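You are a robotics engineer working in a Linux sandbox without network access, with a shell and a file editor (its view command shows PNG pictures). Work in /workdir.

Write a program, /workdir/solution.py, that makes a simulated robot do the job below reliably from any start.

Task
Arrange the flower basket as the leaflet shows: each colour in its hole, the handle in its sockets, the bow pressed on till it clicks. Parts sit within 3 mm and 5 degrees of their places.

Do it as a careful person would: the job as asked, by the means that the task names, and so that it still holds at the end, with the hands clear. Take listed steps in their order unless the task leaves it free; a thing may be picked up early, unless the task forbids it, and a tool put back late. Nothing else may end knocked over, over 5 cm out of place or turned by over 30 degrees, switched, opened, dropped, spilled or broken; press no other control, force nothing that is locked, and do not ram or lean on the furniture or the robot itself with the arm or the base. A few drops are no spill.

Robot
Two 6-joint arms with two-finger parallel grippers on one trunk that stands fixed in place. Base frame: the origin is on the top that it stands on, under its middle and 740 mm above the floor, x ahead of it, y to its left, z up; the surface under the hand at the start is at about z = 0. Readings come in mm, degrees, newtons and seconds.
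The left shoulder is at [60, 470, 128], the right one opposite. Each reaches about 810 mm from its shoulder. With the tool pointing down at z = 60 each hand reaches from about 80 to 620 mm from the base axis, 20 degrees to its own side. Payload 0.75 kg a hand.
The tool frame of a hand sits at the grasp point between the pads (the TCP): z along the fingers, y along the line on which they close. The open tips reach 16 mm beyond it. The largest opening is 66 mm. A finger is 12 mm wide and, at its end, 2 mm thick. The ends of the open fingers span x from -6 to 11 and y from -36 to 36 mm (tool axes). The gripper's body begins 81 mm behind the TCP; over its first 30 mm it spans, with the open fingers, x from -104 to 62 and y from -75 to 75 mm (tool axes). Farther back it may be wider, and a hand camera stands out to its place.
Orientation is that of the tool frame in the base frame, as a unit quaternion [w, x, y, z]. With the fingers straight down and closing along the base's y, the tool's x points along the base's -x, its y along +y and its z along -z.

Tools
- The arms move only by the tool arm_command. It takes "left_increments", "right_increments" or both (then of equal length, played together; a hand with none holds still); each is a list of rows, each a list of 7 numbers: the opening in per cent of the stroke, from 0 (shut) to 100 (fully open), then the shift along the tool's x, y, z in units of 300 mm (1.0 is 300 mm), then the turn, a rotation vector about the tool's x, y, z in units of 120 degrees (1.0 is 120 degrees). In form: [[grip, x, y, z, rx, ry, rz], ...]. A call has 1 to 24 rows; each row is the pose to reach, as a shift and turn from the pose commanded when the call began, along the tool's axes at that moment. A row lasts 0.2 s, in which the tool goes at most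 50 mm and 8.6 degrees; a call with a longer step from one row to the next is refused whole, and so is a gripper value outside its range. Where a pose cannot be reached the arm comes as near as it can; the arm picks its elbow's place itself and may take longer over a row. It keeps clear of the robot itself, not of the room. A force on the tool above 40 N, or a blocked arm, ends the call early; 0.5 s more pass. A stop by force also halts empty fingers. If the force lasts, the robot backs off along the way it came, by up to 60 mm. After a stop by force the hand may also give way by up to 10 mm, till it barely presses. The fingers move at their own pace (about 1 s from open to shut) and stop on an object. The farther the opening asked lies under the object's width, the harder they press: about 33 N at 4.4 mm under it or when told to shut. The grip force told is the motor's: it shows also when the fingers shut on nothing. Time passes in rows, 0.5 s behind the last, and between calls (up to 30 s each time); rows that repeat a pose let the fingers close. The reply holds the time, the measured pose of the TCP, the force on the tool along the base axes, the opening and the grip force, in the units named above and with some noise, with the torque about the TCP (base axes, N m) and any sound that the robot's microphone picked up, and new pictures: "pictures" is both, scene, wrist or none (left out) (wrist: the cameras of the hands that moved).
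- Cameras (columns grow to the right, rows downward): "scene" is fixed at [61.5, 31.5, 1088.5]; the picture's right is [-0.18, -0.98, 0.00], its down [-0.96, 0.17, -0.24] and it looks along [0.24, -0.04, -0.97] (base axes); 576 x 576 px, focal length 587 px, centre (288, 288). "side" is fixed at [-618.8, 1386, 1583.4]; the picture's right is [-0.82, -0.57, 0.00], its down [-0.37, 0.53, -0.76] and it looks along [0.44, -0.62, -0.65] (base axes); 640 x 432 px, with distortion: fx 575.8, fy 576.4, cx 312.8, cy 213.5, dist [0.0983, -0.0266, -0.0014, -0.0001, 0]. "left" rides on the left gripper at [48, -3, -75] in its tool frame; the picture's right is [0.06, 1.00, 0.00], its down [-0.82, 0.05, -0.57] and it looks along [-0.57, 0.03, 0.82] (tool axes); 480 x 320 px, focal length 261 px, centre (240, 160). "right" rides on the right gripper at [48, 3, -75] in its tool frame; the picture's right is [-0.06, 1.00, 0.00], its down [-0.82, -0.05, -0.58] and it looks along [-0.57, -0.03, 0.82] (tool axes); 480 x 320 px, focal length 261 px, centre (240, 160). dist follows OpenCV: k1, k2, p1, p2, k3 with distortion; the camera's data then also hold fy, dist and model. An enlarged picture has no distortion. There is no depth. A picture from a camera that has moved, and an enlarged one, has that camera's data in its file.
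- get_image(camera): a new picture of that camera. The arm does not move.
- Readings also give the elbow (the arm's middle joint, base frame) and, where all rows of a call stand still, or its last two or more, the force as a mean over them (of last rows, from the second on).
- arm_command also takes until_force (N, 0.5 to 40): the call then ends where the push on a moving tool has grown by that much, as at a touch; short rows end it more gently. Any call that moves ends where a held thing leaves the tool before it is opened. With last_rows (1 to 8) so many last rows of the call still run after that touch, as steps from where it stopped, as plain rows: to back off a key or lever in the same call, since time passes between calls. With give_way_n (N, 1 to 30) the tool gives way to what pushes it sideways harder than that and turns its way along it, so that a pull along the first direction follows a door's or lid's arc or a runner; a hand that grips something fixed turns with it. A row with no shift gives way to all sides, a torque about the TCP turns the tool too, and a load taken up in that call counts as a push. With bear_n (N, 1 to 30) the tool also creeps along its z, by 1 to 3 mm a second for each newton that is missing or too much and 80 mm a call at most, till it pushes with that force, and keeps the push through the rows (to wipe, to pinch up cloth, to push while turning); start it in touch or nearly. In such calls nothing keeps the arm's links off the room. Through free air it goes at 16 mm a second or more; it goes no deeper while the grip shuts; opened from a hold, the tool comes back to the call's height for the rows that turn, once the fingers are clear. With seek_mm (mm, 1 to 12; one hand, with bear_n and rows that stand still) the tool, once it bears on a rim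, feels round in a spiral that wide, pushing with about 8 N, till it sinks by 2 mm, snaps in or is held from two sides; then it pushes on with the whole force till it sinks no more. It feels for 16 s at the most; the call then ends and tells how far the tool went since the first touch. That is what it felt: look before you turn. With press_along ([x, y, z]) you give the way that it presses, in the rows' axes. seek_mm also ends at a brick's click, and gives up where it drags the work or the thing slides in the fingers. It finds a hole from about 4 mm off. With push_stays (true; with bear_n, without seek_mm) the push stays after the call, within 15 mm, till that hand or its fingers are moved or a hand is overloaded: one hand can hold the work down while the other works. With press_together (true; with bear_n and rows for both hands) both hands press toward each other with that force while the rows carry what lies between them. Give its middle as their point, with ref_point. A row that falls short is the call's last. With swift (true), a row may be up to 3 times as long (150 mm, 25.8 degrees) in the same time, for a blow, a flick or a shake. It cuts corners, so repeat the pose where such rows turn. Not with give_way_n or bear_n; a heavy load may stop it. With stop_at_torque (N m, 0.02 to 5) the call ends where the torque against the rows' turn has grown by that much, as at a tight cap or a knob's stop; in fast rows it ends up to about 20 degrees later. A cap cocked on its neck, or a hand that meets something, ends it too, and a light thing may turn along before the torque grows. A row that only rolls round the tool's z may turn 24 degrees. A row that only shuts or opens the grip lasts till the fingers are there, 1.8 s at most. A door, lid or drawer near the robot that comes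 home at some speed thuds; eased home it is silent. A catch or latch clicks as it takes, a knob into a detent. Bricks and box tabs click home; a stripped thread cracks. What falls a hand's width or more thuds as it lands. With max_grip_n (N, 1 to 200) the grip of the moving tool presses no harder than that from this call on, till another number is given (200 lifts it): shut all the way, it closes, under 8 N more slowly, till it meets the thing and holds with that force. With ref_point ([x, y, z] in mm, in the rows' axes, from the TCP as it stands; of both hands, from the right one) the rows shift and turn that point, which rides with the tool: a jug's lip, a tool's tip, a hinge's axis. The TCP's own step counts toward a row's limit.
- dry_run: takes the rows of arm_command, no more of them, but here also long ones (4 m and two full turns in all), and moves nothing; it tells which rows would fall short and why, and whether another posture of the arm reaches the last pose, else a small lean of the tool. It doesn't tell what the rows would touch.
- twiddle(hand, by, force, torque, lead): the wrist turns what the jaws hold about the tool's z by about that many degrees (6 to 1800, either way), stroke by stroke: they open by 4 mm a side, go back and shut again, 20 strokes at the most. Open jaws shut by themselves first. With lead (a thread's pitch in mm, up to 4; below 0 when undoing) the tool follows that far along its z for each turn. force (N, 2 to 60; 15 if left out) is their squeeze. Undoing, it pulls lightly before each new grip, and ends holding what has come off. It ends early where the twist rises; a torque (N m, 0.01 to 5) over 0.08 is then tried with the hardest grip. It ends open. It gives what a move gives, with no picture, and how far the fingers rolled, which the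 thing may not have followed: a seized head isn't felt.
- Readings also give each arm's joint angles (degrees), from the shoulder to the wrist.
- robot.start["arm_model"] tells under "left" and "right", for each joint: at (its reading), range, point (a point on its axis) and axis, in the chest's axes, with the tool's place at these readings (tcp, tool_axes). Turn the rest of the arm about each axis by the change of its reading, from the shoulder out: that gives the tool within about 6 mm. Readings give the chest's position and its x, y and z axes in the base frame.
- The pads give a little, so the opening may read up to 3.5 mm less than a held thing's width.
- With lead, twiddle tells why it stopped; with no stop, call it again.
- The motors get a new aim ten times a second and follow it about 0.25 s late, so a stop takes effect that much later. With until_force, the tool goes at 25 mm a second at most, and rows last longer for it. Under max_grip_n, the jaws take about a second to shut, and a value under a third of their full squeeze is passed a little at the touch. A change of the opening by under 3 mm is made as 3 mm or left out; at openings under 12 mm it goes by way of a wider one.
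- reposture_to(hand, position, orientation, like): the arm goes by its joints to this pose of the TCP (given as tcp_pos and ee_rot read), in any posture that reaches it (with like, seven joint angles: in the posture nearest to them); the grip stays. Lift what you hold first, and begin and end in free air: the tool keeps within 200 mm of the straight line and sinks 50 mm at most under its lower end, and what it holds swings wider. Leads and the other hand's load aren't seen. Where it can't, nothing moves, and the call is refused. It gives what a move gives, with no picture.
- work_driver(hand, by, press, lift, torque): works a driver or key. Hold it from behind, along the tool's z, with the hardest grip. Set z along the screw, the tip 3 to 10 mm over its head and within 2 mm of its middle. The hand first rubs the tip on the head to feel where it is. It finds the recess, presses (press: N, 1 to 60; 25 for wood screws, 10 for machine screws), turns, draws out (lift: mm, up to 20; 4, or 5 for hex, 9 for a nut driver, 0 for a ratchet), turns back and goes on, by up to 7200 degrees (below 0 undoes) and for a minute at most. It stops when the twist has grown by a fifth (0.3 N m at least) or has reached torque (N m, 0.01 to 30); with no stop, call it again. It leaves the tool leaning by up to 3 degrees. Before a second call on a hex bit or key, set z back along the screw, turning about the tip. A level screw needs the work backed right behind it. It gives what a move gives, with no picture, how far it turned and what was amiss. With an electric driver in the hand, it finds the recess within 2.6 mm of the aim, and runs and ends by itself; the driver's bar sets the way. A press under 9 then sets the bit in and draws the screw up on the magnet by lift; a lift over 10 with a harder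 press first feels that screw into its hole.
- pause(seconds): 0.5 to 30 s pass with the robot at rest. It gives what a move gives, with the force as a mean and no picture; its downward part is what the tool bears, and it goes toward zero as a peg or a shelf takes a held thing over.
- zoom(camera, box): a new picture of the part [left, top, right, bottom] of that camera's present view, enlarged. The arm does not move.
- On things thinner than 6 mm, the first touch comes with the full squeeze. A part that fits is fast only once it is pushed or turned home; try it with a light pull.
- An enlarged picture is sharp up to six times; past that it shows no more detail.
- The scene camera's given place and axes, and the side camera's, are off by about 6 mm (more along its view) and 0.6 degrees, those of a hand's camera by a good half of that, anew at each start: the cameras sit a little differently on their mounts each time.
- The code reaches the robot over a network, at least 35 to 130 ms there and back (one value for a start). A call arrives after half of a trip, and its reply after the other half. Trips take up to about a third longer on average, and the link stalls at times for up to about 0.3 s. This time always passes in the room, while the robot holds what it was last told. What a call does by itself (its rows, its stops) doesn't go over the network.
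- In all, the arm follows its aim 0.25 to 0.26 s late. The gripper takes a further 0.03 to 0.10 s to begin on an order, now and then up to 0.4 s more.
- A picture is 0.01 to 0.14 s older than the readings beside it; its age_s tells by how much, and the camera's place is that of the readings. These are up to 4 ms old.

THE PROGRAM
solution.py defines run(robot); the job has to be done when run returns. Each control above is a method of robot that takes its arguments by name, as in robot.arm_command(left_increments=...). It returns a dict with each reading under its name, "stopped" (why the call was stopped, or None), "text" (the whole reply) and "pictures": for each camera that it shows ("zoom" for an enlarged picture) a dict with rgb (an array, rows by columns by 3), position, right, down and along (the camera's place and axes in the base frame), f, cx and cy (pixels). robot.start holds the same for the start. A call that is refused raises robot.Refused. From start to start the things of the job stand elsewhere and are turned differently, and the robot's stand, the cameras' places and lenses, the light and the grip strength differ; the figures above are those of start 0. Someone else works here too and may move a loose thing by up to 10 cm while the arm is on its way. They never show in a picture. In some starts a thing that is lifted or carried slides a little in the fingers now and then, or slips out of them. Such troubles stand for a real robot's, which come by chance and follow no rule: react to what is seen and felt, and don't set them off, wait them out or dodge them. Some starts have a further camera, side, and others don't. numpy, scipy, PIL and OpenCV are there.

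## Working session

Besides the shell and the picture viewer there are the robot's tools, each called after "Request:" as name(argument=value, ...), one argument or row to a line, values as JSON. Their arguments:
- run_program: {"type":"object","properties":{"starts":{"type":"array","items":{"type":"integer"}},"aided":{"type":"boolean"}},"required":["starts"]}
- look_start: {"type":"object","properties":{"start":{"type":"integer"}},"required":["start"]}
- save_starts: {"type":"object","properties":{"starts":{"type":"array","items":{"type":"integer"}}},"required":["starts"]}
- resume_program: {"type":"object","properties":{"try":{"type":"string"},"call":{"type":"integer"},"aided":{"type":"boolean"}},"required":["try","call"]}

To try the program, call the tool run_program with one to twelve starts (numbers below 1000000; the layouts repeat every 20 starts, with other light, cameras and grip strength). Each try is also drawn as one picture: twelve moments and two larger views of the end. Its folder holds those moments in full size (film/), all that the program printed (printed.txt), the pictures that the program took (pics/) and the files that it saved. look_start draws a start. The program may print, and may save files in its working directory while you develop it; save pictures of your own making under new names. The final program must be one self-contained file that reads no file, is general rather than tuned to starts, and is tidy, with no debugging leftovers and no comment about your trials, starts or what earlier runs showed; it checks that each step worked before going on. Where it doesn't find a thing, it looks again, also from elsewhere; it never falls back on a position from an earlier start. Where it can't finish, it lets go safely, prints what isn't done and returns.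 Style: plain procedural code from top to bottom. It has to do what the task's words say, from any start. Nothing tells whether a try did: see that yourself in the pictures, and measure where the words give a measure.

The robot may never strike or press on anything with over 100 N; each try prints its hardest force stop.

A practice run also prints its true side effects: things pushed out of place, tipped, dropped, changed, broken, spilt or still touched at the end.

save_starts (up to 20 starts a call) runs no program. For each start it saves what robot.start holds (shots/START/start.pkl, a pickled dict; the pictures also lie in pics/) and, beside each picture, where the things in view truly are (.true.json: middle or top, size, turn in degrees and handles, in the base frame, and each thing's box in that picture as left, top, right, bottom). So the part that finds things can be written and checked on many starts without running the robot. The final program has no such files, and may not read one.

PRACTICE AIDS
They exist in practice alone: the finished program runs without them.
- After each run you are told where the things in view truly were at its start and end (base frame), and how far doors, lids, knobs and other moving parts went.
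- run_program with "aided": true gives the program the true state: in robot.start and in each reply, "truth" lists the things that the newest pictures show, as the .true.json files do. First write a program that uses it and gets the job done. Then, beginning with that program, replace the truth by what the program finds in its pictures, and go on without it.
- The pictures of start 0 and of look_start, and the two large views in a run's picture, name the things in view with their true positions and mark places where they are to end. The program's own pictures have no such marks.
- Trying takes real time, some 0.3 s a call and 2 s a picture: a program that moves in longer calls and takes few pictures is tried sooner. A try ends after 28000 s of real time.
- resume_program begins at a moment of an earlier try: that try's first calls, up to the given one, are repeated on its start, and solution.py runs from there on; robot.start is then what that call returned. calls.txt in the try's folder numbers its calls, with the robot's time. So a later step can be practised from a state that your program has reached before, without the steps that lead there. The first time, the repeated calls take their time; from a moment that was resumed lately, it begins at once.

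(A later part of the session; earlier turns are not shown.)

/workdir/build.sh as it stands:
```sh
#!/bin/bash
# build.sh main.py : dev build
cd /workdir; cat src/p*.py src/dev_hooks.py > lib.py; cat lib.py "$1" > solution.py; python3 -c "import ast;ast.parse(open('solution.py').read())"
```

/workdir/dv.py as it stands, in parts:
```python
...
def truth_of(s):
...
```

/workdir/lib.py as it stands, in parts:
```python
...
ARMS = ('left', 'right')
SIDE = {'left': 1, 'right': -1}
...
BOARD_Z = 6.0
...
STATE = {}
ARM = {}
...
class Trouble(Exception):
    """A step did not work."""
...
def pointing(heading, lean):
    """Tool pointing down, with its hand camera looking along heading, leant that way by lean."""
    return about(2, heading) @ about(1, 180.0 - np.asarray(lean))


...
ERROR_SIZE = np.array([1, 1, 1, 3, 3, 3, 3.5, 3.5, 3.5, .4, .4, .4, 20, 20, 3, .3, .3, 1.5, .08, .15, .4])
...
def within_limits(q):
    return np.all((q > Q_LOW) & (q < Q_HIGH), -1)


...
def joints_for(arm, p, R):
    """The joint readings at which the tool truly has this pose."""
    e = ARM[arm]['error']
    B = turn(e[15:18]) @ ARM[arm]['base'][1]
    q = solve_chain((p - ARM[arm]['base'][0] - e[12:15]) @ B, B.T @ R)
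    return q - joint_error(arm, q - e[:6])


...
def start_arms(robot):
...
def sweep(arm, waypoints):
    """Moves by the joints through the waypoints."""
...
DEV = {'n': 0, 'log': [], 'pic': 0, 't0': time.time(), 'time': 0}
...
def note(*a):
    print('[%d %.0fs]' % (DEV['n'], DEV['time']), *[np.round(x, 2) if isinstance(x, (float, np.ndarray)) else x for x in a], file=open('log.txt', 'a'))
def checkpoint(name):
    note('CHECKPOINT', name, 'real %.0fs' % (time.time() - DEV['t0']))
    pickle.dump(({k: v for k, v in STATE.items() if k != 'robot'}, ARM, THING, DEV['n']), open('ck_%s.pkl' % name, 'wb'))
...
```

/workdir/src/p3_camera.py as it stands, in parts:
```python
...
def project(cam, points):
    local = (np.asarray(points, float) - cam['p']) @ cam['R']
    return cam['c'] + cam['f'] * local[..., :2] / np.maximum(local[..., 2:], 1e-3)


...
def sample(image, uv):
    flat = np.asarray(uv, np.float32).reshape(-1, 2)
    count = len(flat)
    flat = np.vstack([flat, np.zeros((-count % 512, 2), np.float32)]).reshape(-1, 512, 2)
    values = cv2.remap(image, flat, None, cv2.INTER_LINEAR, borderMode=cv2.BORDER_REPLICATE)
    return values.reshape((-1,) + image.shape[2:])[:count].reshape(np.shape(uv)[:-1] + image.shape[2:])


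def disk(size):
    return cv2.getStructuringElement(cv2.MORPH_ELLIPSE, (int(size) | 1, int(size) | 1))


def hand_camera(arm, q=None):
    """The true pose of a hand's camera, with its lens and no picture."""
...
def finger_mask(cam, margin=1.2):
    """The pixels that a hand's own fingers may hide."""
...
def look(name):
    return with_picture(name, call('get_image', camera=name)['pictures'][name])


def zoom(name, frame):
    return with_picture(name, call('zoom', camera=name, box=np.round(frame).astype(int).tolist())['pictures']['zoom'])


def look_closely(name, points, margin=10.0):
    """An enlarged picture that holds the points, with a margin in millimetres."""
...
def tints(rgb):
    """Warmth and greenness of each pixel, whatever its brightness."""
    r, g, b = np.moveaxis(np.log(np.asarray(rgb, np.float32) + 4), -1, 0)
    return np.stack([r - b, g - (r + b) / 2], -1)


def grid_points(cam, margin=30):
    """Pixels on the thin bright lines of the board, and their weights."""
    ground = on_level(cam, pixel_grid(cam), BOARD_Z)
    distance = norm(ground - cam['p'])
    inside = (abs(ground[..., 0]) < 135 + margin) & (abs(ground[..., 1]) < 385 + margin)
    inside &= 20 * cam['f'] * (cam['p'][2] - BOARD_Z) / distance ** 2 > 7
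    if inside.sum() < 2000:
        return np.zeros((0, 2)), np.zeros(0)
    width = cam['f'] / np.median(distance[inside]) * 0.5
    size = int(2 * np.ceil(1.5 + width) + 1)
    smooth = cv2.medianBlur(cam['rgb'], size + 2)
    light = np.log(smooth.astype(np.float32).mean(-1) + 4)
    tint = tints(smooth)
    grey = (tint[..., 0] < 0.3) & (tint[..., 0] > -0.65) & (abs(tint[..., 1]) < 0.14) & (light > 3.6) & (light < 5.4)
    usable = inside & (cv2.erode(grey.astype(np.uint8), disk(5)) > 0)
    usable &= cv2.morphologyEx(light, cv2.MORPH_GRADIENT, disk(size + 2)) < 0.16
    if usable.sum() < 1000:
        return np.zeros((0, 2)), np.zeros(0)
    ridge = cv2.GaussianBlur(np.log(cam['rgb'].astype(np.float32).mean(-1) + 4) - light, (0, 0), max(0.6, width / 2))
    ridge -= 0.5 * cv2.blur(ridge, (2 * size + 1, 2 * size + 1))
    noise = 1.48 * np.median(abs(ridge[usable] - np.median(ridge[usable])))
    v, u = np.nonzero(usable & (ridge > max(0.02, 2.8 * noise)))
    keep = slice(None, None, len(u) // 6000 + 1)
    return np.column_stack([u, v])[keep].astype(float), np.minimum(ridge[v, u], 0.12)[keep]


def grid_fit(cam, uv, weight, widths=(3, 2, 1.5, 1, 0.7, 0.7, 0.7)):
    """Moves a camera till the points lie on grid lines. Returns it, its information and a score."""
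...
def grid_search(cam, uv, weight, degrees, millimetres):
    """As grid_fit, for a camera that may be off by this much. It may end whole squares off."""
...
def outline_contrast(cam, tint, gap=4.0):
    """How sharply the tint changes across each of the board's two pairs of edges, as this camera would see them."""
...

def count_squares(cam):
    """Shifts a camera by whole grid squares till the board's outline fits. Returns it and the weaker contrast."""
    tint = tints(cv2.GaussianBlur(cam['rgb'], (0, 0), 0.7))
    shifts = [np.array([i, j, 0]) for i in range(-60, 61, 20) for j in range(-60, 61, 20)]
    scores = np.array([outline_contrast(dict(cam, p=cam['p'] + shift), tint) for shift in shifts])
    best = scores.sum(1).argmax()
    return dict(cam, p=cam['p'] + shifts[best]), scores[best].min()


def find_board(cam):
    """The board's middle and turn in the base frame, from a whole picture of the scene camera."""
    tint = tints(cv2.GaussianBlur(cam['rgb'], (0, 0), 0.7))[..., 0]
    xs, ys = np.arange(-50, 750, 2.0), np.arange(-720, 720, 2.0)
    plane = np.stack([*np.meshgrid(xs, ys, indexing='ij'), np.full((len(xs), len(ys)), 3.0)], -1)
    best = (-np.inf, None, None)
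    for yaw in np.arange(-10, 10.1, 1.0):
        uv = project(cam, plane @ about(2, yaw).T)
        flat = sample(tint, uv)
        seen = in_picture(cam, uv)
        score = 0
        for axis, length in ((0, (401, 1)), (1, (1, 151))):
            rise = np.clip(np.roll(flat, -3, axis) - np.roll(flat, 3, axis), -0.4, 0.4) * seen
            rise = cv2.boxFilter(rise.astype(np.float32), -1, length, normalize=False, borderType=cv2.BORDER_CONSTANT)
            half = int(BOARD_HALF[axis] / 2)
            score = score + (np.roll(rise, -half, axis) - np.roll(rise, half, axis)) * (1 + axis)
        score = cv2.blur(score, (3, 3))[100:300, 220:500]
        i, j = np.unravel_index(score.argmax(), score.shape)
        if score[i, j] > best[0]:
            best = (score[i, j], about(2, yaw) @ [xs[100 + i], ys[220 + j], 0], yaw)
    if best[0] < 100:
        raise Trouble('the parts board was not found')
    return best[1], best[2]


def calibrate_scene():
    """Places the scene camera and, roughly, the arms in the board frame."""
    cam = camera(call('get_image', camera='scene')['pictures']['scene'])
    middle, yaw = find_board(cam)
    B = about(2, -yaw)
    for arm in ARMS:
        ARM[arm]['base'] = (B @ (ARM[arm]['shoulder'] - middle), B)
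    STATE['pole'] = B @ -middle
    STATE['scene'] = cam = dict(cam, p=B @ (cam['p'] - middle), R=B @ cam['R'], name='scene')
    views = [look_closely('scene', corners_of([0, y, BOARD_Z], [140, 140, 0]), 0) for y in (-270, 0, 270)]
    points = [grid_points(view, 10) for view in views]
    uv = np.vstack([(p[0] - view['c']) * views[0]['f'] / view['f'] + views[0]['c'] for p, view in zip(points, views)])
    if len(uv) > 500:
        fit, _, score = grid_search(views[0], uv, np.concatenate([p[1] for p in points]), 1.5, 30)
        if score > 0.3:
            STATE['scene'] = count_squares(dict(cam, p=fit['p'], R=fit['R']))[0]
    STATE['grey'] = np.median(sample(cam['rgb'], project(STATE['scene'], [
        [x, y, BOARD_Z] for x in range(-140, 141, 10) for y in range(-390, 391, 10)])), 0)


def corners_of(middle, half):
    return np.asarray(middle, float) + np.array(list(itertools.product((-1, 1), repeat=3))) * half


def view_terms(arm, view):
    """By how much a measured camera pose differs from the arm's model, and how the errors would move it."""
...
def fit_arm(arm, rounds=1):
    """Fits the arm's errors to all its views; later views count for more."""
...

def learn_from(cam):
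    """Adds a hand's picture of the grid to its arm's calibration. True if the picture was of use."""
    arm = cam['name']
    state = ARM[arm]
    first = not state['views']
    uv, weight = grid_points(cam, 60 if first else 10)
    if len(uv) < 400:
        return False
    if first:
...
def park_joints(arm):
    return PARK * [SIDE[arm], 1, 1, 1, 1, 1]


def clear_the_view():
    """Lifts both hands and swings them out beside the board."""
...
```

View /workdir/start0/pics/000_scene.png

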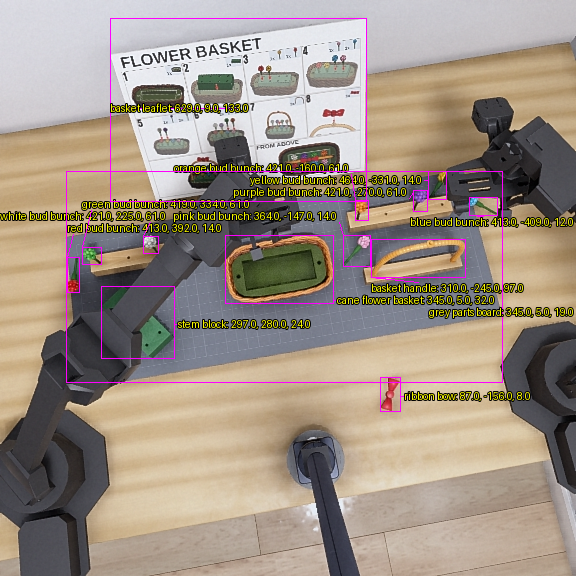

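View /workdir/start0/pics/000_side.png

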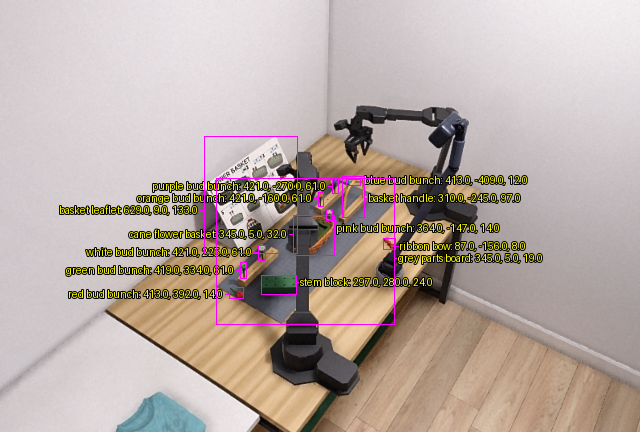

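```bash
cd /workdir && cat o1.txt o2.txt; python3 -c "
from dv import *
for s in range(20):
    T=truth_of(s)
    print(s,' '.join('%s(%d,%d,%d y%d t%d)'%(k[:3],*T[k]['c'],T[k]['yaw'],T[k]['tilt']) for k in ['red','yellow','blue','pink','block','bow'] if k in T), 'basket',np.round(T['basket']['c'],1),T['basket']['yaw'])
print(T.keys())
"; cat runs/006_start7/printed.txt | tail -20; ls runs
```

```text
0 24s lea 0.75 bas 0.91 blo 0.95 han 0.59 bow 0.87 red 0.87 yel !3.1/9:0.61 blu !3.6/4:0.72 pin 0.82 whi 0.42 pur 0.37 gre !0.9/12:0.57 ora 0.36
1 17s lea 0.76 bas 0.82 blo 0.97 han 0.46 bow 0.72 red !46.5/149:0.59 yel 0.63 blu 0.51 pin 0.61 whi 0.44 pur !83.5/112:0.24 gre !1.1/16:0.65 ora !209.6/103:0.18
2 26s lea !3.9/1:0.72 bas 0.84 blo 0.96 han 0.60 bow 0.92 red 0.83 yel !2.3/7:0.68 blu 0.72 pin 0.91 whi 0.41 pur !80.8/87:0.22 gre !0.7/6:0.57 ora !462.5/90:0.27
3 25s lea 0.75 bas 0.87 blo 0.96 han 0.53 bow 0.82 red 0.49 yel !5.1/13:0.89 blu 0.85 pin 0.93 whi 0.40 purple NONE gre !1.2/14:0.58 ora !206.8/79:0.21
4 33s lea 0.76 bas 0.80 blo 0.95 han 0.56 bow 0.86 red 0.96 yel 0.82 blu 0.82 pin 0.72 whi !1.4/6:0.45 pur 0.45 gre !2.7/16:0.60 ora 0.55
5 15s lea !4.6/0:0.66 bas 0.82 blo 0.88 han 0.64 bow 0.85 red !3.7/65:0.75 yel !1.6/12:0.85 blu !3.5/11:0.76 pin !2.3/31:0.85 whi !108.1/4:0.41 pur 0.52 gre 0.78 ora !216.8/119:0.65
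6 29s lea 0.69 bas 0.89 blo 0.96 han 0.55 bow 0.73 red 0.89 yel !4.1/3:0.61 blu 0.77 pin 0.79 whi 0.49 pur 0.48 gre !0.4/16:0.63 ora 0.54
7 30s lea 0.66 bas 0.83 blo 0.94 han 0.60 bow 0.80 red 0.93 yel !1.1/11:0.75 blu 0.77 pin !48.8/171:0.73 whi !92.0/88:0.30 pur 0.34 gre !0.7/8:0.57 ora !160.8/91:0.30
8 27s lea 0.71 bas 0.81 blo 0.95 han 0.58 bow 0.77 red 0.56 yel 0.65 blu 0.53 pin 0.60 whi !179.0/96:0.33 pur 0.45 gre 0.59 ora 0.55
9 36s lea 0.69 bas 0.77 blo 0.95 han 0.60 bow 0.86 red 0.58 yel 0.50 blu 0.83 pin 0.94 whi !161.8/89:0.26 pur 0.50 gre 0.64 ora 0.41
10 28s lea 0.76 bas 0.89 blo 0.97 han 0.60 bow 0.78 red 0.95 yel !2.1/6:0.59 blu 0.65 pin 0.98 whi 0.47 pur 0.47 gre !0.9/13:0.63 ora 0.56
11 26s lea 0.66 bas 0.91 blo 0.96 han 0.57 bow 0.78 red !1.3/22:0.78 yel 0.73 blu 0.82 pin 0.75 whi 0.58 pur 0.40 gre 0.65 ora !79.9/81:0.17
12 31s lea 0.66 bas 0.85 blo 0.96 han 0.58 bow 0.83 red 0.95 yel 0.89 blu !3.8/5:0.88 pin 0.62 whi !474.5/84:0.28 pur 0.49 gre !1.9/13:0.58 ora 0.53
13 33s lea 0.76 bas 0.78 blo 0.91 han 0.57 bow 0.80 red 0.93 yel 0.72 blu 0.87 pin 0.80 whi !202.6/109:0.36 pur 0.41 gre !165.3/104:0.49 ora 0.49
14 28s lea 0.67 bas 0.83 blo 0.94 han 0.58 bow 0.85 red 0.83 yel 0.85 blu !3.6/10:0.65 pin !46.8/142:0.87 whi 0.55 pur 0.56 gre 0.57 ora !270.8/84:0.32
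15 29s lea 0.71 bas 0.87 blo 0.96 han 0.59 bow 0.70 red 0.98 yel !17.7/41:0.46 blu !2.7/7:0.91 pin !30.4/73:0.79 whi !178.3/95:0.29 pur 0.55 gre 0.66 ora !164.9/122:0.22
16 25s lea 0.75 bas 0.86 blo 0.95 han 0.57 bow 0.84 red 0.96 yel !4.2/5:0.83 blu 0.64 pin 0.76 whi 0.46 pur 0.40 gre !0.6/7:0.60 ora 0.45
17 22s lea 0.67 bas 0.86 blo 0.98 han 0.63 bow 0.75 red 0.97 yel 0.60 blu !2.0/72:0.70 pin 0.88 whi !149.2/80:0.30 pur 0.40 gre !1.6/8:0.61 ora 0.53
18 30s lea !4.0/0:0.70 bas 0.89 blo 0.95 han 0.60 bow 0.90 red 0.65 yel 0.91 blu 0.74 pin 0.84 whi 0.43 pur !82.2/82:0.15 gre !2.9/14:0.54 ora !275.7/79:0.21
19 27s lea 0.75 bas 0.93 blo 0.98 han 0.60 bow 0.80 red !3.6/9:0.77 yel 0.78 blu 0.92 pin 0.93 whi 0.48 pur 0.48 gre 0.65 ora 0.51
0 red(68,387,14 y-99 t80) yel(119,-336,14 y45 t80) blu(68,-414,12 y150 t74) pin(19,-152,14 y36 t81) blo(-48,275,24 y-144 t0) bow(-258,-161,8 y153 t0) basket [ 0.  0. 32.] -90.0
1 red(133,326,13 y87 t77) yel(41,-321,14 y-11 t80) blu(99,-368,14 y-75 t80) pin(118,186,14 y137 t81) blo(-43,313,24 y151 t0) bow(-94,-279,14 y46 t0) basket [ 0.  0. 32.] -90.0
2 red(131,265,14 y144 t81) yel(114,-391,12 y-133 t76) blu(130,-246,16 y131 t87) pin(126,-40,14 y-144 t81) blo(-59,262,24 y-79 t0) bow(-237,-179,8 y161 t0) basket [ 0.  0. 32.] -90.0
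3 red(154,223,12 y-118 t74) yel(0,-405,12 y148 t74) blu(0,-333,14 y-179 t81) pin(90,113,14 y-105 t81) blo(-53,286,24 y4 t0) bow(-85,-209,14 y-163 t0) basket [ 0.  0. 32.] -90.0
4 red(-26,232,14 y-79 t80) yel(15,-296,14 y-29 t80) blu(19,-367,14 y38 t81) pin(87,-65,14 y27 t80) blo(-68,333,24 y160 t0) bow(-120,-232,14 y148 t0) basket [ 0.  0. 32.] -90.0
5 red(108,399,12 y-19 t74) yel(12,-310,14 y119 t81) blu(152,-363,12 y-44 t74) pin(114,110,14 y-51 t81) blo(-69,273,24 y142 t0) bow(-248,-151,8 y-106 t0) basket [ 0.  0. 32.] -90.0
6 red(136,231,14 y34 t81) yel(139,-277,11 y90 t87) blu(42,-401,12 y131 t74) pin(105,125,14 y-78 t81) blo(-38,312,24 y20 t0) bow(-165,-222,10 y-110 t14) basket [ 0.  0. 32.] -90.0
7 red(38,256,14 y-174 t80) yel(119,-386,14 y-94 t81) blu(44,-380,13 y-150 t79) pin(37,-106,16 y-96 t87) blo(-68,260,24 y103 t0) bow(-194,-248,8 y-116 t0) basket [ 0.  0. 32.] -90.0
8 red(132,392,12 y-20 t74) yel(147,-328,12 y-28 t74) blu(204,-271,8 y-26 t81) pin(156,108,12 y-78 t74) blo(-26,324,24 y-176 t0) bow(-143,-234,14 y177 t0) basket [ 0.  0. 32.] -90.0
9 red(138,326,11 y102 t88) yel(157,-223,12 y-140 t74) blu(22,-288,14 y-60 t81) pin(126,54,14 y-24 t80) blo(-46,296,24 y-101 t0) bow(-97,-239,14 y101 t0) basket [ 0.  0. 32.] -90.0
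10 red(26,293,14 y178 t80) yel(143,-224,12 y-102 t74) blu(90,-399,12 y-144 t74) pin(34,182,14 y-11 t81) blo(-55,246,24 y111 t0) bow(-146,-242,14 y-162 t0) basket [ 0.  0. 32.] -90.0
11 red(126,310,16 y65 t87) yel(112,-326,14 y-15 t80) blu(141,-245,11 y63 t88) pin(152,23,12 y-156 t74) blo(-49,281,24 y38 t0) bow(-118,-287,14 y158 t0) basket [ 0.  0. 32.] -90.0
12 red(-66,134,14 y9 t80) yel(47,-375,14 y90 t80) blu(13,-285,14 y20 t81) pin(155,50,12 y-28 t74) blo(-33,315,24 y-170 t0) bow(-188,-173,8 y56 t0) basket [ 0.  0. 32.] -90.0
13 red(-43,174,14 y161 t80) yel(114,-403,10 y24 t87) blu(-47,-374,14 y92 t80) pin(138,48,11 y99 t88) blo(-63,329,24 y-122 t0) bow(-111,-283,14 y110 t0) basket [ 0.  0. 32.] -90.0
14 red(56,388,11 y177 t88) yel(-5,-359,14 y-81 t80) blu(154,-264,10 y145 t87) pin(90,116,14 y-96 t81) blo(-45,307,24 y-131 t0) bow(-104,-227,14 y-156 t0) basket [ 0.  0. 32.] -90.0
15 red(-40,216,14 y134 t80) yel(95,-278,40 y148 t148) blu(47,-370,14 y-160 t81) pin(72,20,39 y-74 t143) blo(-28,346,24 y36 t0) bow(-160,-188,11 y63 t20) basket [ 0.  0. 32.] -90.0
16 red(-42,361,14 y-64 t80) yel(109,-380,13 y145 t79) blu(119,-262,14 y153 t80) pin(-11,-130,14 y-87 t80) blo(-67,178,24 y98 t0) bow(-108,-276,14 y149 t0) basket [ 0.  0. 32.] -90.0
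17 red(-46,177,14 y-68 t80) yel(120,-374,14 y-169 t79) blu(56,-408,12 y-151 t74) pin(147,145,11 y75 t88) blo(-60,343,24 y-176 t0) bow(-102,-270,14 y54 t0) basket [ 0.  0. 32.] -90.0
18 red(127,317,14 y-139 t80) yel(125,-371,14 y-15 t81) blu(112,-220,14 y7 t81) pin(67,127,14 y94 t81) blo(-65,295,24 y164 t0) bow(-209,-182,8 y-20 t0) basket [ 0.  0. 32.] -90.0
19 red(177,418,10 y-14 t87) yel(4,-301,14 y143 t81) blu(28,-348,14 y-167 t80) pin(117,20,14 y-32 t81) blo(-63,264,24 y89 t0) bow(-121,-293,14 y-146 t0) basket [ 0.  0. 32.] -90.0
dict_keys(['block', 'red', 'yellow', 'blue', 'pink', 'white', 'purple', 'green', 'orange', 'handle', 'bow', 'basket', 'board'])
  [48] text: right joints allow a turn about the tool's z of: [130.0, -210.0]
  [49] text: taken
  [50] text: right joints allow a turn about the tool's z of: [70.0, -270.0]
  [51] text: taken
  [52] text: right joints allow a turn about the tool's z of: [130.0, -210.0]
  [53] text: taken
[53 73s] right 11 [-0.15  0.15 -0.31  1.61 -2.31 -3.14 -5.63  0.11  2.96  0.15  0.48 -0.06  0.39 -4.94 -0.88  0.1  -0.37 -0.36  0.02  0.06  0.03]
    [ 0.08 -0.36 -0.29  0.1   0.01 -0.01]
    [-0.28 -0.   -0.19 -0.02  0.02 -0.05]
    [ 0.36  0.27  0.14 -0.1   0.04 -0.06]
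    [-0.64  0.91 -0.3  -0.09 -0.1  -0.05]
    [-0.04  0.23  0.12 -0.06 -0.01 -0.01]
    [-0.34 -0.35  0.13  0.03  0.01 -0.03]
    [ 0.46  0.05  0.01 -0.    0.05  0.03]
    [-0.28  0.1   0.24  0.03 -0.09  0.03]
    [ 0.31 -0.47 -0.05  0.08  0.05 -0.02]
    [-0.67 -0.65  0.06  0.11 -0.11  0.04]
    [-0.42  0.14 -0.4  -0.04 -0.08  0.04]
  [54] text: right joints allow a turn about the tool's z of: [170.0, -170.0]
[54 76s] CHECKPOINT cal real 81s
002_start7
003_start7
004_start7
005_start7
006_start19
006_start6
006_start7
007_start7
008_start7
009_start7
010_start0
010_start1
010_start2
010_start3
010_start4
010_start5
010_start6
010_start7
010_start8
010_start9
011_start10
011_start11
011_start12
011_start13
011_start14
011_start15
011_start16
011_start17
011_start18
011_start19
```

```bash
cd /workdir && which git; mkdir -p bak && cp -r src bak/src_a && python3 - <<'EOF'
import re
s=open('src/p3_camera.py').read()

s=s.replace("""    usable = inside & (cv2.erode(grey.astype(np.uint8), disk(5)) > 0)
""","""    usable = inside & (cv2.erode(grey.astype(np.uint8), disk(5)) > 0) & (finger_mask(cam, 6) == 0)
""")

old=s[s.index("def count_squares(cam):"):s.index("def find_board(cam):")]
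new='''def count_squares(views):
    """The shift by whole grid squares that fits the cameras to the board's outline, and the weaker contrast."""
    shifts = [np.array([i, j, 0]) for i in range(-60, 61, 20) for j in range(-60, 61, 20)]
    scores = 0
    for cam in views:
        tint = tints(cv2.GaussianBlur(cam['rgb'], (0, 0), 0.7))
        scores = scores + np.array([outline_contrast(dict(cam, p=cam['p'] + shift), tint) for shift in shifts])
    best = scores.sum(1).argmax()
    return shifts[best], scores[best].min()


def joined_points(cam, parts, margin):
    """The grid points of enlarged pictures, as pixels of cam."""
    points = [grid_points(part, margin) for part in parts]
    uv = [(found[0] - part['c']) * cam['f'] / part['f'] + cam['c'] for found, part in zip(points, parts)]
    return np.vstack(uv), np.concatenate([found[1] for found in points])


def neutral_tint(colours):
    """The tint of a white thing, from colours of the bluish grey board."""
    return np.median(tints(colours), 0) + np.float32([0.08, 0.02])


'''
s=s.replace(old,new)

old=s[s.index("    points = [grid_points(view, 10) for view in views]"):s.index("def corners_of")]
new='''    uv, weight = joined_points(views[0], views, 10)
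    if len(uv) > 500:
        fit, _, score = grid_search(views[0], uv, weight, 1.5, 30)
        if score > 0.3:
            cam.update(p=fit['p'], R=fit['R'])
            cam['p'] = cam['p'] + count_squares([cam])[0]
    board = [[x, y, BOARD_Z] for x in range(-140, 141, 10) for y in range(-390, 391, 10)]
    STATE['neutral'] = {'scene': neutral_tint(sample(cam['rgb'], project(cam, board)))}


'''
s=s.replace(old,new)

old=s[s.index("def learn_from(cam):"):s.index("PARK = ")]
new='''def with_grid(cam, margin):
    """A hand's whole picture with its grid points, from enlarged parts of it where it is too blurred."""
    cam['grid'] = grid_points(cam, margin)
    if len(cam['grid'][0]) < 2500:
        frames = [0, 0, 240, 160], [240, 0, 480, 160], [120, 110, 360, 270]
        cam['grid'] = joined_points(cam, [zoom(cam['name'], frame) for frame in frames], margin)
    return cam


def replaced(cam):
    """A hand's earlier picture, placed by the present calibration."""
    now = hand_camera(cam['name'], cam['q'])
    return dict(cam, p=now['p'], R=now['R'], tool=now['tool'], images={})


def grid_view(cam, fit, information, score):
    """What a grid fit tells about the arm, or None if it is poor or at odds with a good calibration."""
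    state = ARM[cam['name']]
    doubt = np.linalg.inv(16 * information + 1e-6 * np.eye(6)) + np.diag([0.2 ** 2] * 3 + [np.radians(0.05) ** 2] * 3)
    view = (cam['q'], fit['p'], fit['R'], np.linalg.inv(doubt))
    if len(state['views']) >= 5:
        miss, J = view_terms(cam['name'], view)
        if miss @ np.linalg.solve(doubt + J @ state['spread'] @ J.T, miss) > 250:
            return None
    return view if score > 0.3 else None


def learn_from(cam):
    """Adds a hand's picture of the grid to its arm's calibration. True if the picture was of use."""
    state = ARM[cam['name']]
    uv, weight = cam['grid']
    if len(uv) < 400:
        return False
    fit = cam
    if not state['views']:
        fit = grid_search(cam, uv, weight, 10.5, 20)[0]
        shift, contrast = count_squares([fit])
        if contrast < 3:
            return False
        fit = dict(fit, p=fit['p'] + shift)
    elif len(state['views']) < 5:
        fit = grid_search(cam, uv, weight, 3, 8)[0]
        fit = dict(fit, p=fit['p'] + 20 * np.round((cam['p'] - fit['p']) / 20) * [1, 1, 0])
    view = grid_view(cam, *grid_fit(fit, uv, weight))
    if view:
        state['views'] = state['views'][:12] + state['views'][12:][-25:] + [view]
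        fit_arm(cam['name'], 3 if len(state['views']) <= 5 else 1)
    return bool(view)


def look_by_hand(arm):
    """A whole picture of a hand's camera, which also keeps the calibration fresh."""
    cam = look(arm)
    cam['grid'] = grid_points(cam, 10)
    if len(cam['grid'][0]) > 1200:
        learn_from(cam)
    return replaced(cam)


def calibrate_arm(arm):
    """Shows the hand's camera the board from many postures, high above all things. Returns the pictures."""
    s, state = SIDE[arm], ARM[arm]
    corner_views = [(-20, 300, 235, -10, -10), (-40, 330, 245, 10, -15), (20, 300, 240, 50, -10), (40, 290, 235, 110, -10)]
    further_views = [(-30, 250, 235, -45, -20), (-70, 130, 225, -80, -5), (-50, 60, 225, -60, 15), (-80, 150, 225, -10, -10),
                     (0, 200, 235, -140, -15), (30, 300, 240, -160, 0), (0, 320, 240, -90, -25), (-20, 260, 235, 0, -20),
                     (-20, 230, 235, 60, -10), (-50, 330, 240, 10, 0)]
    for attempt in range(3):
        state.update(views=[], error=0 * ERROR_SIZE)
        pictures = []
        for x, y, z, heading, lean in corner_views[attempt:] + further_views:
            q = joints_for(arm, np.array([x, s * y, z]), pointing(s * heading, lean))
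            if within_limits(q) and bool(state['views']) != ((x, y, z, heading, lean) in corner_views):
                sweep(arm, [q])
                pictures.append(with_grid(look(arm), 10 if state['views'] else 60))
                learn_from(pictures[-1])
        if len(state['views']) < 5:
            continue
        for _ in range(2):
            fit_arm(arm)
            state['error'][12:15] += count_squares(map(replaced, pictures))[0]
            views = [grid_view(cam, *grid_fit(replaced(cam), *cam['grid'])) for cam in pictures if len(cam['grid'][0]) > 400]
            state['views'] = [view for view in views if view]
        if len(state['views']) >= 7:
            fit_arm(arm)
            STATE['neutral'][arm] = neutral_tint(np.vstack([sample(cv2.medianBlur(cam['rgb'], 9), cam['grid'][0]) for cam in pictures
                                                            if len(cam['grid'][0])]))
            return [replaced(cam) for cam in pictures]
    raise Trouble('the ' + arm + ' arm could not be calibrated on the board')


'''
s=s.replace(old,new)
open('src/p3_camera.py','w').write(s)
EOF
cat > e1.py <<'EOF'
def run(robot):
    start_arms(robot)
    clear_the_view()
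    calibrate_scene()
    note('base',ARM['left']['base'][0],STATE['scene']['p'])
    for arm in ARMS:
        pics=calibrate_arm(arm)
        note(arm,len(ARM[arm]['views']),len(pics),[len(c['grid'][0]) for c in pics])
        note('err',ARM[arm]['error'])
        note('worst',np.max([abs(view_terms(arm,v)[0]*[1,1,1,57,57,57]) for v in ARM[arm]['views']],0))
        sweep(arm,[park_joints(arm)])
    DEV['tag']='tile'
    look('scene')
    for x in (-170,90):
        for y in (-320,0,320):
            look_closely('scene',corners_of([x,y,10],[135,165,0]),0)
    DEV['tag']='leaflet'
    look_closely('scene',[[180,-300,0],[180,300,0],[380,-300,265],[380,300,265]],0)
    checkpoint('cal')
EOF
./build.sh e1.py
```

```text
which: no git in (/usr/local/sbin:/usr/local/bin:/usr/sbin:/usr/bin:/sbin:/bin)
```

Request:
run_program(
  starts=[1,4,5,10,17],
)

```text
start 1: the program ran to its end; ended at 86 s after 101 calls; force stops 0; side effects: none; picture: runs/012_start1/film.png
truly, at the start (base frame, mm): stem block middle [302.0, 318.0, 24.0], turned 151.0 degrees; red bud bunch middle [478.0, 331.0, 13.0], turned 87.0 degrees; yellow bud bunch middle [386.0, -316.0, 14.0], turned -11.0 degrees; blue bud bunch middle [444.0, -363.0, 14.0], turned -75.0 degrees; pink bud bunch middle [463.0, 191.0, 14.0], turned 137.0 degrees; white bud bunch middle [421.0, 225.0, 61.0], turned -90.0 degrees; purple bud bunch middle [421.0, -270.0, 61.0], turned -90.0 degrees; green bud bunch middle [419.0, 334.0, 61.0], turned -90.0 degrees; orange bud bunch middle [421.0, -160.0, 61.0], turned -90.0 degrees; basket handle middle [310.0, -245.0, 97.0], turned -90.0 degrees; ribbon bow middle [251.0, -274.0, 14.0], turned 46.0 degrees; cane flower basket middle [345.0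, 5.0, 32.0], turned -90.0 degrees; grey parts board middle [345.0, 5.0, 19.0], turned -90.0 degrees; basket leaflet middle [622.0, 24.0, 133.0], turned -88.0 degrees
truly, at the end (base frame, mm): stem block middle [302.0, 318.0, 24.0], turned 151.0 degrees; red bud bunch middle [478.0, 331.0, 13.0], turned 87.0 degrees; yellow bud bunch middle [386.0, -316.0, 14.0], turned -11.0 degrees; blue bud bunch middle [444.0, -363.0, 14.0], turned -75.0 degrees; pink bud bunch middle [463.0, 191.0, 14.0], turned 137.0 degrees; white bud bunch middle [421.0, 225.0, 61.0], turned -90.0 degrees; purple bud bunch middle [421.0, -270.0, 61.0], turned -90.0 degrees; green bud bunch middle [419.0, 334.0, 61.0], turned -90.0 degrees; orange bud bunch middle [421.0, -160.0, 61.0], turned -90.0 degrees; basket handle middle [310.0, -245.0, 97.0], turned -90.0 degrees; ribbon bow middle [251.0, -274.0, 14.0], turned 46.0 degrees

start 4: the program ran to its end; ended at 89 s after 95 calls; force stops 0; side effects: none; picture: runs/012_start4/film.png
truly, at the start (base frame, mm): stem block middle [277.0, 338.0, 24.0], turned 160.0 degrees; red bud bunch middle [319.0, 237.0, 14.0], turned -79.0 degrees; yellow bud bunch middle [360.0, -291.0, 14.0], turned -29.0 degrees; blue bud bunch middle [364.0, -362.0, 14.0], turned 38.0 degrees; pink bud bunch middle [432.0, -60.0, 14.0], turned 27.0 degrees; white bud bunch middle [421.0, 225.0, 61.0], turned -90.0 degrees; purple bud bunch middle [421.0, -270.0, 61.0], turned -90.0 degrees; green bud bunch middle [419.0, 334.0, 61.0], turned -90.0 degrees; orange bud bunch middle [421.0, -160.0, 61.0], turned -90.0 degrees; basket handle middle [310.0, -245.0, 97.0], turned -90.0 degrees; ribbon bow middle [225.0, -227.0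, 14.0], turned 148.0 degrees; cane flower basket middle [345.0, 5.0, 32.0], turned -90.0 degrees; grey parts board middle [345.0, 5.0, 19.0], turned -90.0 degrees; basket leaflet middle [620.0, -12.0, 133.0], turned -90.0 degrees
truly, at the end (base frame, mm): stem block middle [277.0, 338.0, 24.0], turned 160.0 degrees; red bud bunch middle [319.0, 237.0, 14.0], turned -79.0 degrees; yellow bud bunch middle [360.0, -291.0, 14.0], turned -29.0 degrees; blue bud bunch middle [364.0, -362.0, 14.0], turned 38.0 degrees; pink bud bunch middle [432.0, -60.0, 14.0], turned 27.0 degrees; white bud bunch middle [421.0, 225.0, 61.0], turned -90.0 degrees; purple bud bunch middle [421.0, -270.0, 61.0], turned -90.0 degrees; green bud bunch middle [419.0, 334.0, 61.0], turned -90.0 degrees; orange bud bunch middle [421.0, -160.0, 61.0], turned -90.0 degrees; basket handle middle [310.0, -245.0, 97.0], turned -90.0 degrees; ribbon bow middle [225.0, -227.0, 14.0], turned 148.0 degrees

start 5: the program ran to its end; ended at 98 s after 125 calls; force stops 0; side effects: none; picture: runs/012_start5/film.png
truly, at the start (base frame, mm): stem block middle [276.0, 278.0, 24.0], turned 142.0 degrees; red bud bunch middle [453.0, 404.0, 12.0], turned -19.0 degrees; yellow bud bunch middle [357.0, -305.0, 14.0], turned 119.0 degrees; blue bud bunch middle [497.0, -358.0, 12.0], turned -44.0 degrees; pink bud bunch middle [459.0, 115.0, 14.0], turned -51.0 degrees; white bud bunch middle [421.0, 225.0, 61.0], turned -90.0 degrees; purple bud bunch middle [421.0, -270.0, 61.0], turned -90.0 degrees; green bud bunch middle [419.0, 334.0, 61.0], turned -90.0 degrees; orange bud bunch middle [421.0, -160.0, 61.0], turned -90.0 degrees; basket handle middle [310.0, -245.0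, 97.0], turned -90.0 degrees; ribbon bow middle [97.0, -146.0, 8.0], turned -106.0 degrees; cane flower basket middle [345.0, 5.0, 32.0], turned -90.0 degrees; grey parts board middle [345.0, 5.0, 19.0], turned -90.0 degrees; basket leaflet middle [620.0, 10.0, 133.0], turned -93.0 degrees
truly, at the end (base frame, mm): stem block middle [276.0, 278.0, 24.0], turned 142.0 degrees; red bud bunch middle [453.0, 404.0, 12.0], turned -19.0 degrees; yellow bud bunch middle [357.0, -305.0, 14.0], turned 119.0 degrees; blue bud bunch middle [497.0, -358.0, 12.0], turned -44.0 degrees; pink bud bunch middle [459.0, 115.0, 14.0], turned -51.0 degrees; white bud bunch middle [421.0, 225.0, 61.0], turned -90.0 degrees; purple bud bunch middle [421.0, -270.0, 61.0], turned -90.0 degrees; green bud bunch middle [419.0, 334.0, 61.0], turned -90.0 degrees; orange bud bunch middle [421.0, -160.0, 61.0], turned -90.0 degrees; basket handle middle [310.0, -245.0, 97.0], turned -90.0 degrees; ribbon bow middle [97.0, -146.0, 8.0], turned -106.0 degrees

start 10: the program ran to its end; ended at 92 s after 98 calls; force stops 0; side effects: none; picture: runs/012_start10/film.png
truly, at the start (base frame, mm): stem block middle [290.0, 251.0, 24.0], turned 111.0 degrees; red bud bunch middle [371.0, 298.0, 14.0], turned 178.0 degrees; yellow bud bunch middle [488.0, -219.0, 12.0], turned -102.0 degrees; blue bud bunch middle [435.0, -394.0, 12.0], turned -144.0 degrees; pink bud bunch middle [379.0, 187.0, 14.0], turned -11.0 degrees; white bud bunch middle [421.0, 225.0, 61.0], turned -90.0 degrees; purple bud bunch middle [421.0, -270.0, 61.0], turned -90.0 degrees; green bud bunch middle [419.0, 334.0, 61.0], turned -90.0 degrees; orange bud bunch middle [421.0, -160.0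, 61.0], turned -90.0 degrees; basket handle middle [310.0, -245.0, 97.0], turned -90.0 degrees; ribbon bow middle [199.0, -237.0, 14.0], turned -162.0 degrees; cane flower basket middle [345.0, 5.0, 32.0], turned -90.0 degrees; grey parts board middle [345.0, 5.0, 19.0], turned -90.0 degrees; basket leaflet middle [630.0, 5.0, 133.0], turned -90.0 degrees
truly, at the end (base frame, mm): stem block middle [290.0, 251.0, 24.0], turned 111.0 degrees; red bud bunch middle [371.0, 298.0, 14.0], turned 178.0 degrees; yellow bud bunch middle [488.0, -219.0, 12.0], turned -102.0 degrees; blue bud bunch middle [435.0, -394.0, 12.0], turned -144.0 degrees; pink bud bunch middle [379.0, 187.0, 14.0], turned -11.0 degrees; white bud bunch middle [421.0, 225.0, 61.0], turned -90.0 degrees; purple bud bunch middle [421.0, -270.0, 61.0], turned -90.0 degrees; green bud bunch middle [419.0, 334.0, 61.0], turned -90.0 degrees; orange bud bunch middle [421.0, -160.0, 61.0], turned -90.0 degrees; basket handle middle [310.0, -245.0, 97.0], turned -90.0 degrees; ribbon bow middle [199.0, -237.0, 14.0], turned -162.0 degrees

start 17: the program ran to its end; ended at 90 s after 125 calls; force stops 0; side effects: none; picture: runs/012_start17/film.png
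truly, at the start (base frame, mm): stem block middle [285.0, 348.0, 24.0], turned -176.0 degrees; red bud bunch middle [299.0, 182.0, 14.0], turned -68.0 degrees; yellow bud bunch middle [465.0, -369.0, 14.0], turned -169.0 degrees; blue bud bunch middle [401.0, -403.0, 12.0], turned -151.0 degrees; pink bud bunch middle [492.0, 150.0, 11.0], turned 75.0 degrees; white bud bunch middle [421.0, 225.0, 61.0], turned -90.0 degrees; purple bud bunch middle [421.0, -270.0, 61.0], turned -90.0 degrees; green bud bunch middle [419.0, 334.0, 61.0], turned -90.0 degrees; orange bud bunch middle [421.0, -160.0, 61.0], turned -90.0 degrees; basket handle middle [310.0, -245.0, 97.0], turned -90.0 degrees; ribbon bow middle [243.0, -265.0, 14.0], turned 54.0 degrees; cane flower basket middle [345.0, 5.0, 32.0], turned -90.0 degrees; grey parts board middle [345.0, 5.0, 19.0], turned -90.0 degrees; basket leaflet middle [630.0, 5.0, 133.0], turned -90.0 degrees
truly, at the end (base frame, mm): stem block middle [285.0, 348.0, 24.0], turned -176.0 degrees; red bud bunch middle [299.0, 182.0, 14.0], turned -68.0 degrees; yellow bud bunch middle [465.0, -369.0, 14.0], turned -169.0 degrees; blue bud bunch middle [401.0, -403.0, 12.0], turned -151.0 degrees; pink bud bunch middle [492.0, 150.0, 11.0], turned 75.0 degrees; white bud bunch middle [421.0, 225.0, 61.0], turned -90.0 degrees; purple bud bunch middle [421.0, -270.0, 61.0], turned -90.0 degrees; green bud bunch middle [419.0, 334.0, 61.0], turned -90.0 degrees; orange bud bunch middle [421.0, -160.0, 61.0], turned -90.0 degrees; basket handle middle [310.0, -245.0, 97.0], turned -90.0 degrees; ribbon bow middle [243.0, -265.0, 14.0], turned 54.0 degrees
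```

```bash
cd /workdir; for s in 1 4 5 10 17; do grep -v 'text:' runs/012_start$s/log.txt | cut -c1-190; done
```

```text
[8 8s] base [-292.  464.  128.] [ -71.78 -151.83 1441.93]
[36 43s] left 11 11 [2919, 3443, 3155, 10274, 4306, 3695, 2692, 2757, 3286, 2923, 6482]
[36 43s] err [-0.14 -0.29  0.34  1.3   0.98  0.98  5.78 -2.39 -5.57 -0.27 -0.4   0.04 11.04 -0.32 -1.23  0.1   0.26 -0.32 -0.   -0.08 -0.18]
[36 43s] worst [0.85 0.63 0.37 0.14 0.17 0.1 ]
[92 82s] right 11 11 [6672, 6909, 8969, 6054, 10595, 8991, 7114, 4641, 10211, 7138, 3946]
[92 82s] err [-0.11 -0.27 -0.03  1.1  -1.44 -1.86  0.82  7.98 -0.9   0.19 -0.32 -0.12  1.79 -0.14  0.19  0.18  0.21 -0.24 -0.01  0.04  0.03]
[92 82s] worst [1.   0.4  0.42 0.08 0.17 0.08]
[101 85s] CHECKPOINT cal real 100s
[8 8s] base [-286.  474.  128.] [-415.78  -61.12 1005.96]
[45 45s] left 11 11 [8726, 2833, 2910, 8400, 4048, 3023, 10348, 7511, 2857, 2714, 5703]
[45 45s] err [ -0.31   0.08  -0.09   2.95   1.4    2.16  -0.81   1.59  -4.15  -0.22  -0.07   0.02   4.69 -11.32  -1.15   0.27   0.01  -0.7   -0.01  -0.05  -0.18]
[45 45s] worst [0.76 0.53 0.31 0.08 0.14 0.08]
[86 85s] right 11 11 [7979, 2725, 2985, 9675, 4407, 2974, 10372, 8507, 3064, 9671, 5987]
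[86 85s] err [ 0.13 -0.19 -0.36 -1.47  0.16 -4.2   0.8  -1.09 -6.94 -0.22 -0.37 -0.06  0.29 -7.94 -0.45 -0.05  0.29  0.29 -0.03  0.03  0.05]
[86 85s] worst [0.52 0.66 0.39 0.11 0.11 0.07]
[95 88s] CHECKPOINT cal real 89s
[8 9s] base [-290.  460.  128.] [  38.26  121.37 1137.51]
[60 49s] left 11 11 [8950, 11019, 15195, 6501, 2786, 12977, 10029, 9644, 10367, 10836, 6029]
[60 49s] err [ 0.21 -0.11  0.32 -2.27 -0.49  1.96  3.22  2.86 -5.49  0.49  0.11  0.    5.2   6.74 -0.12 -0.06 -0.07  0.48 -0.01  0.01 -0.09]
[60 49s] worst [0.49 0.71 0.38 0.09 0.09 0.13]
[116 93s] right 11 11 [7373, 9095, 10860, 6503, 8910, 10251, 8468, 6484, 9149, 8233, 4397]
[116 93s] err [ 0.2   0.   -0.05 -2.37 -1.97 -3.47  1.1   1.14 -5.21  0.18 -0.08 -0.07 -1.54  7.43 -0.36  0.   -0.25  0.45  0.01  0.06  0.08]
[116 93s] worst [0.9  0.35 0.31 0.15 0.16 0.13]
[125 96s] CHECKPOINT cal real 98s
[8 9s] base [-290.  466.  128.] [-416.63 -124.32 1019.56]
[63 50s] left 11 11 [7593, 8017, 10558, 5375, 12768, 11772, 7401, 6035, 10217, 6956, 5284]
[63 50s] err [ 0.16 -0.23  0.18 -1.8   0.39 -1.26 -3.37  1.22 -0.54  0.06 -0.21 -0.03  6.9   0.31 -0.5  -0.15 -0.11  0.35  0.05  0.03 -0.27]
[63 50s] worst [0.7  0.79 0.31 0.14 0.13 0.15]
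[89 87s] right 11 11 [2609, 3682, 3538, 2716, 4927, 4352, 3135, 2689, 3453, 2912, 7444]
[89 87s] err [-0.06  0.07 -0.29  0.51 -0.36  1.04  2.48 -1.58  1.19 -0.48 -0.14  0.04  2.9  -2.   -0.87 -0.01 -0.21 -0.13 -0.    0.05 -0.09]
[89 87s] worst [0.94 0.74 0.61 0.14 0.17 0.09]
[98 90s] CHECKPOINT cal real 95s
[8 8s] base [-268.  466.  128.] [ 238.36   71.55 1048.77]
[60 46s] left 11 11 [8178, 12164, 13038, 6941, 2790, 14893, 8013, 6282, 9814, 11242, 4913]
[60 46s] err [  0.04  -0.05  -0.24  -0.28   0.55  -3.41  -1.31  -0.55  -1.18  -0.    -0.14  -0.05 -17.22  -1.33  -2.54   0.01   0.13   0.09  -0.    -0.05  -0.26]
[60 46s] worst [0.75 0.62 0.44 0.09 0.12 0.09]
[116 86s] right 11 11 [9025, 5897, 8330, 4909, 12135, 7742, 7332, 4981, 9503, 5961, 3902]
[116 86s] err [ -0.31  -0.23  -0.22   3.35   1.41  -1.03  -0.14  -3.12   3.36   0.03  -0.05   0.02 -12.76  -4.43  -0.49   0.27   0.16  -0.7    0.     0.03  -0.02]
[116 86s] worst [1.05 0.31 0.21 0.07 0.19 0.06]
[125 90s] CHECKPOINT cal real 94s
```

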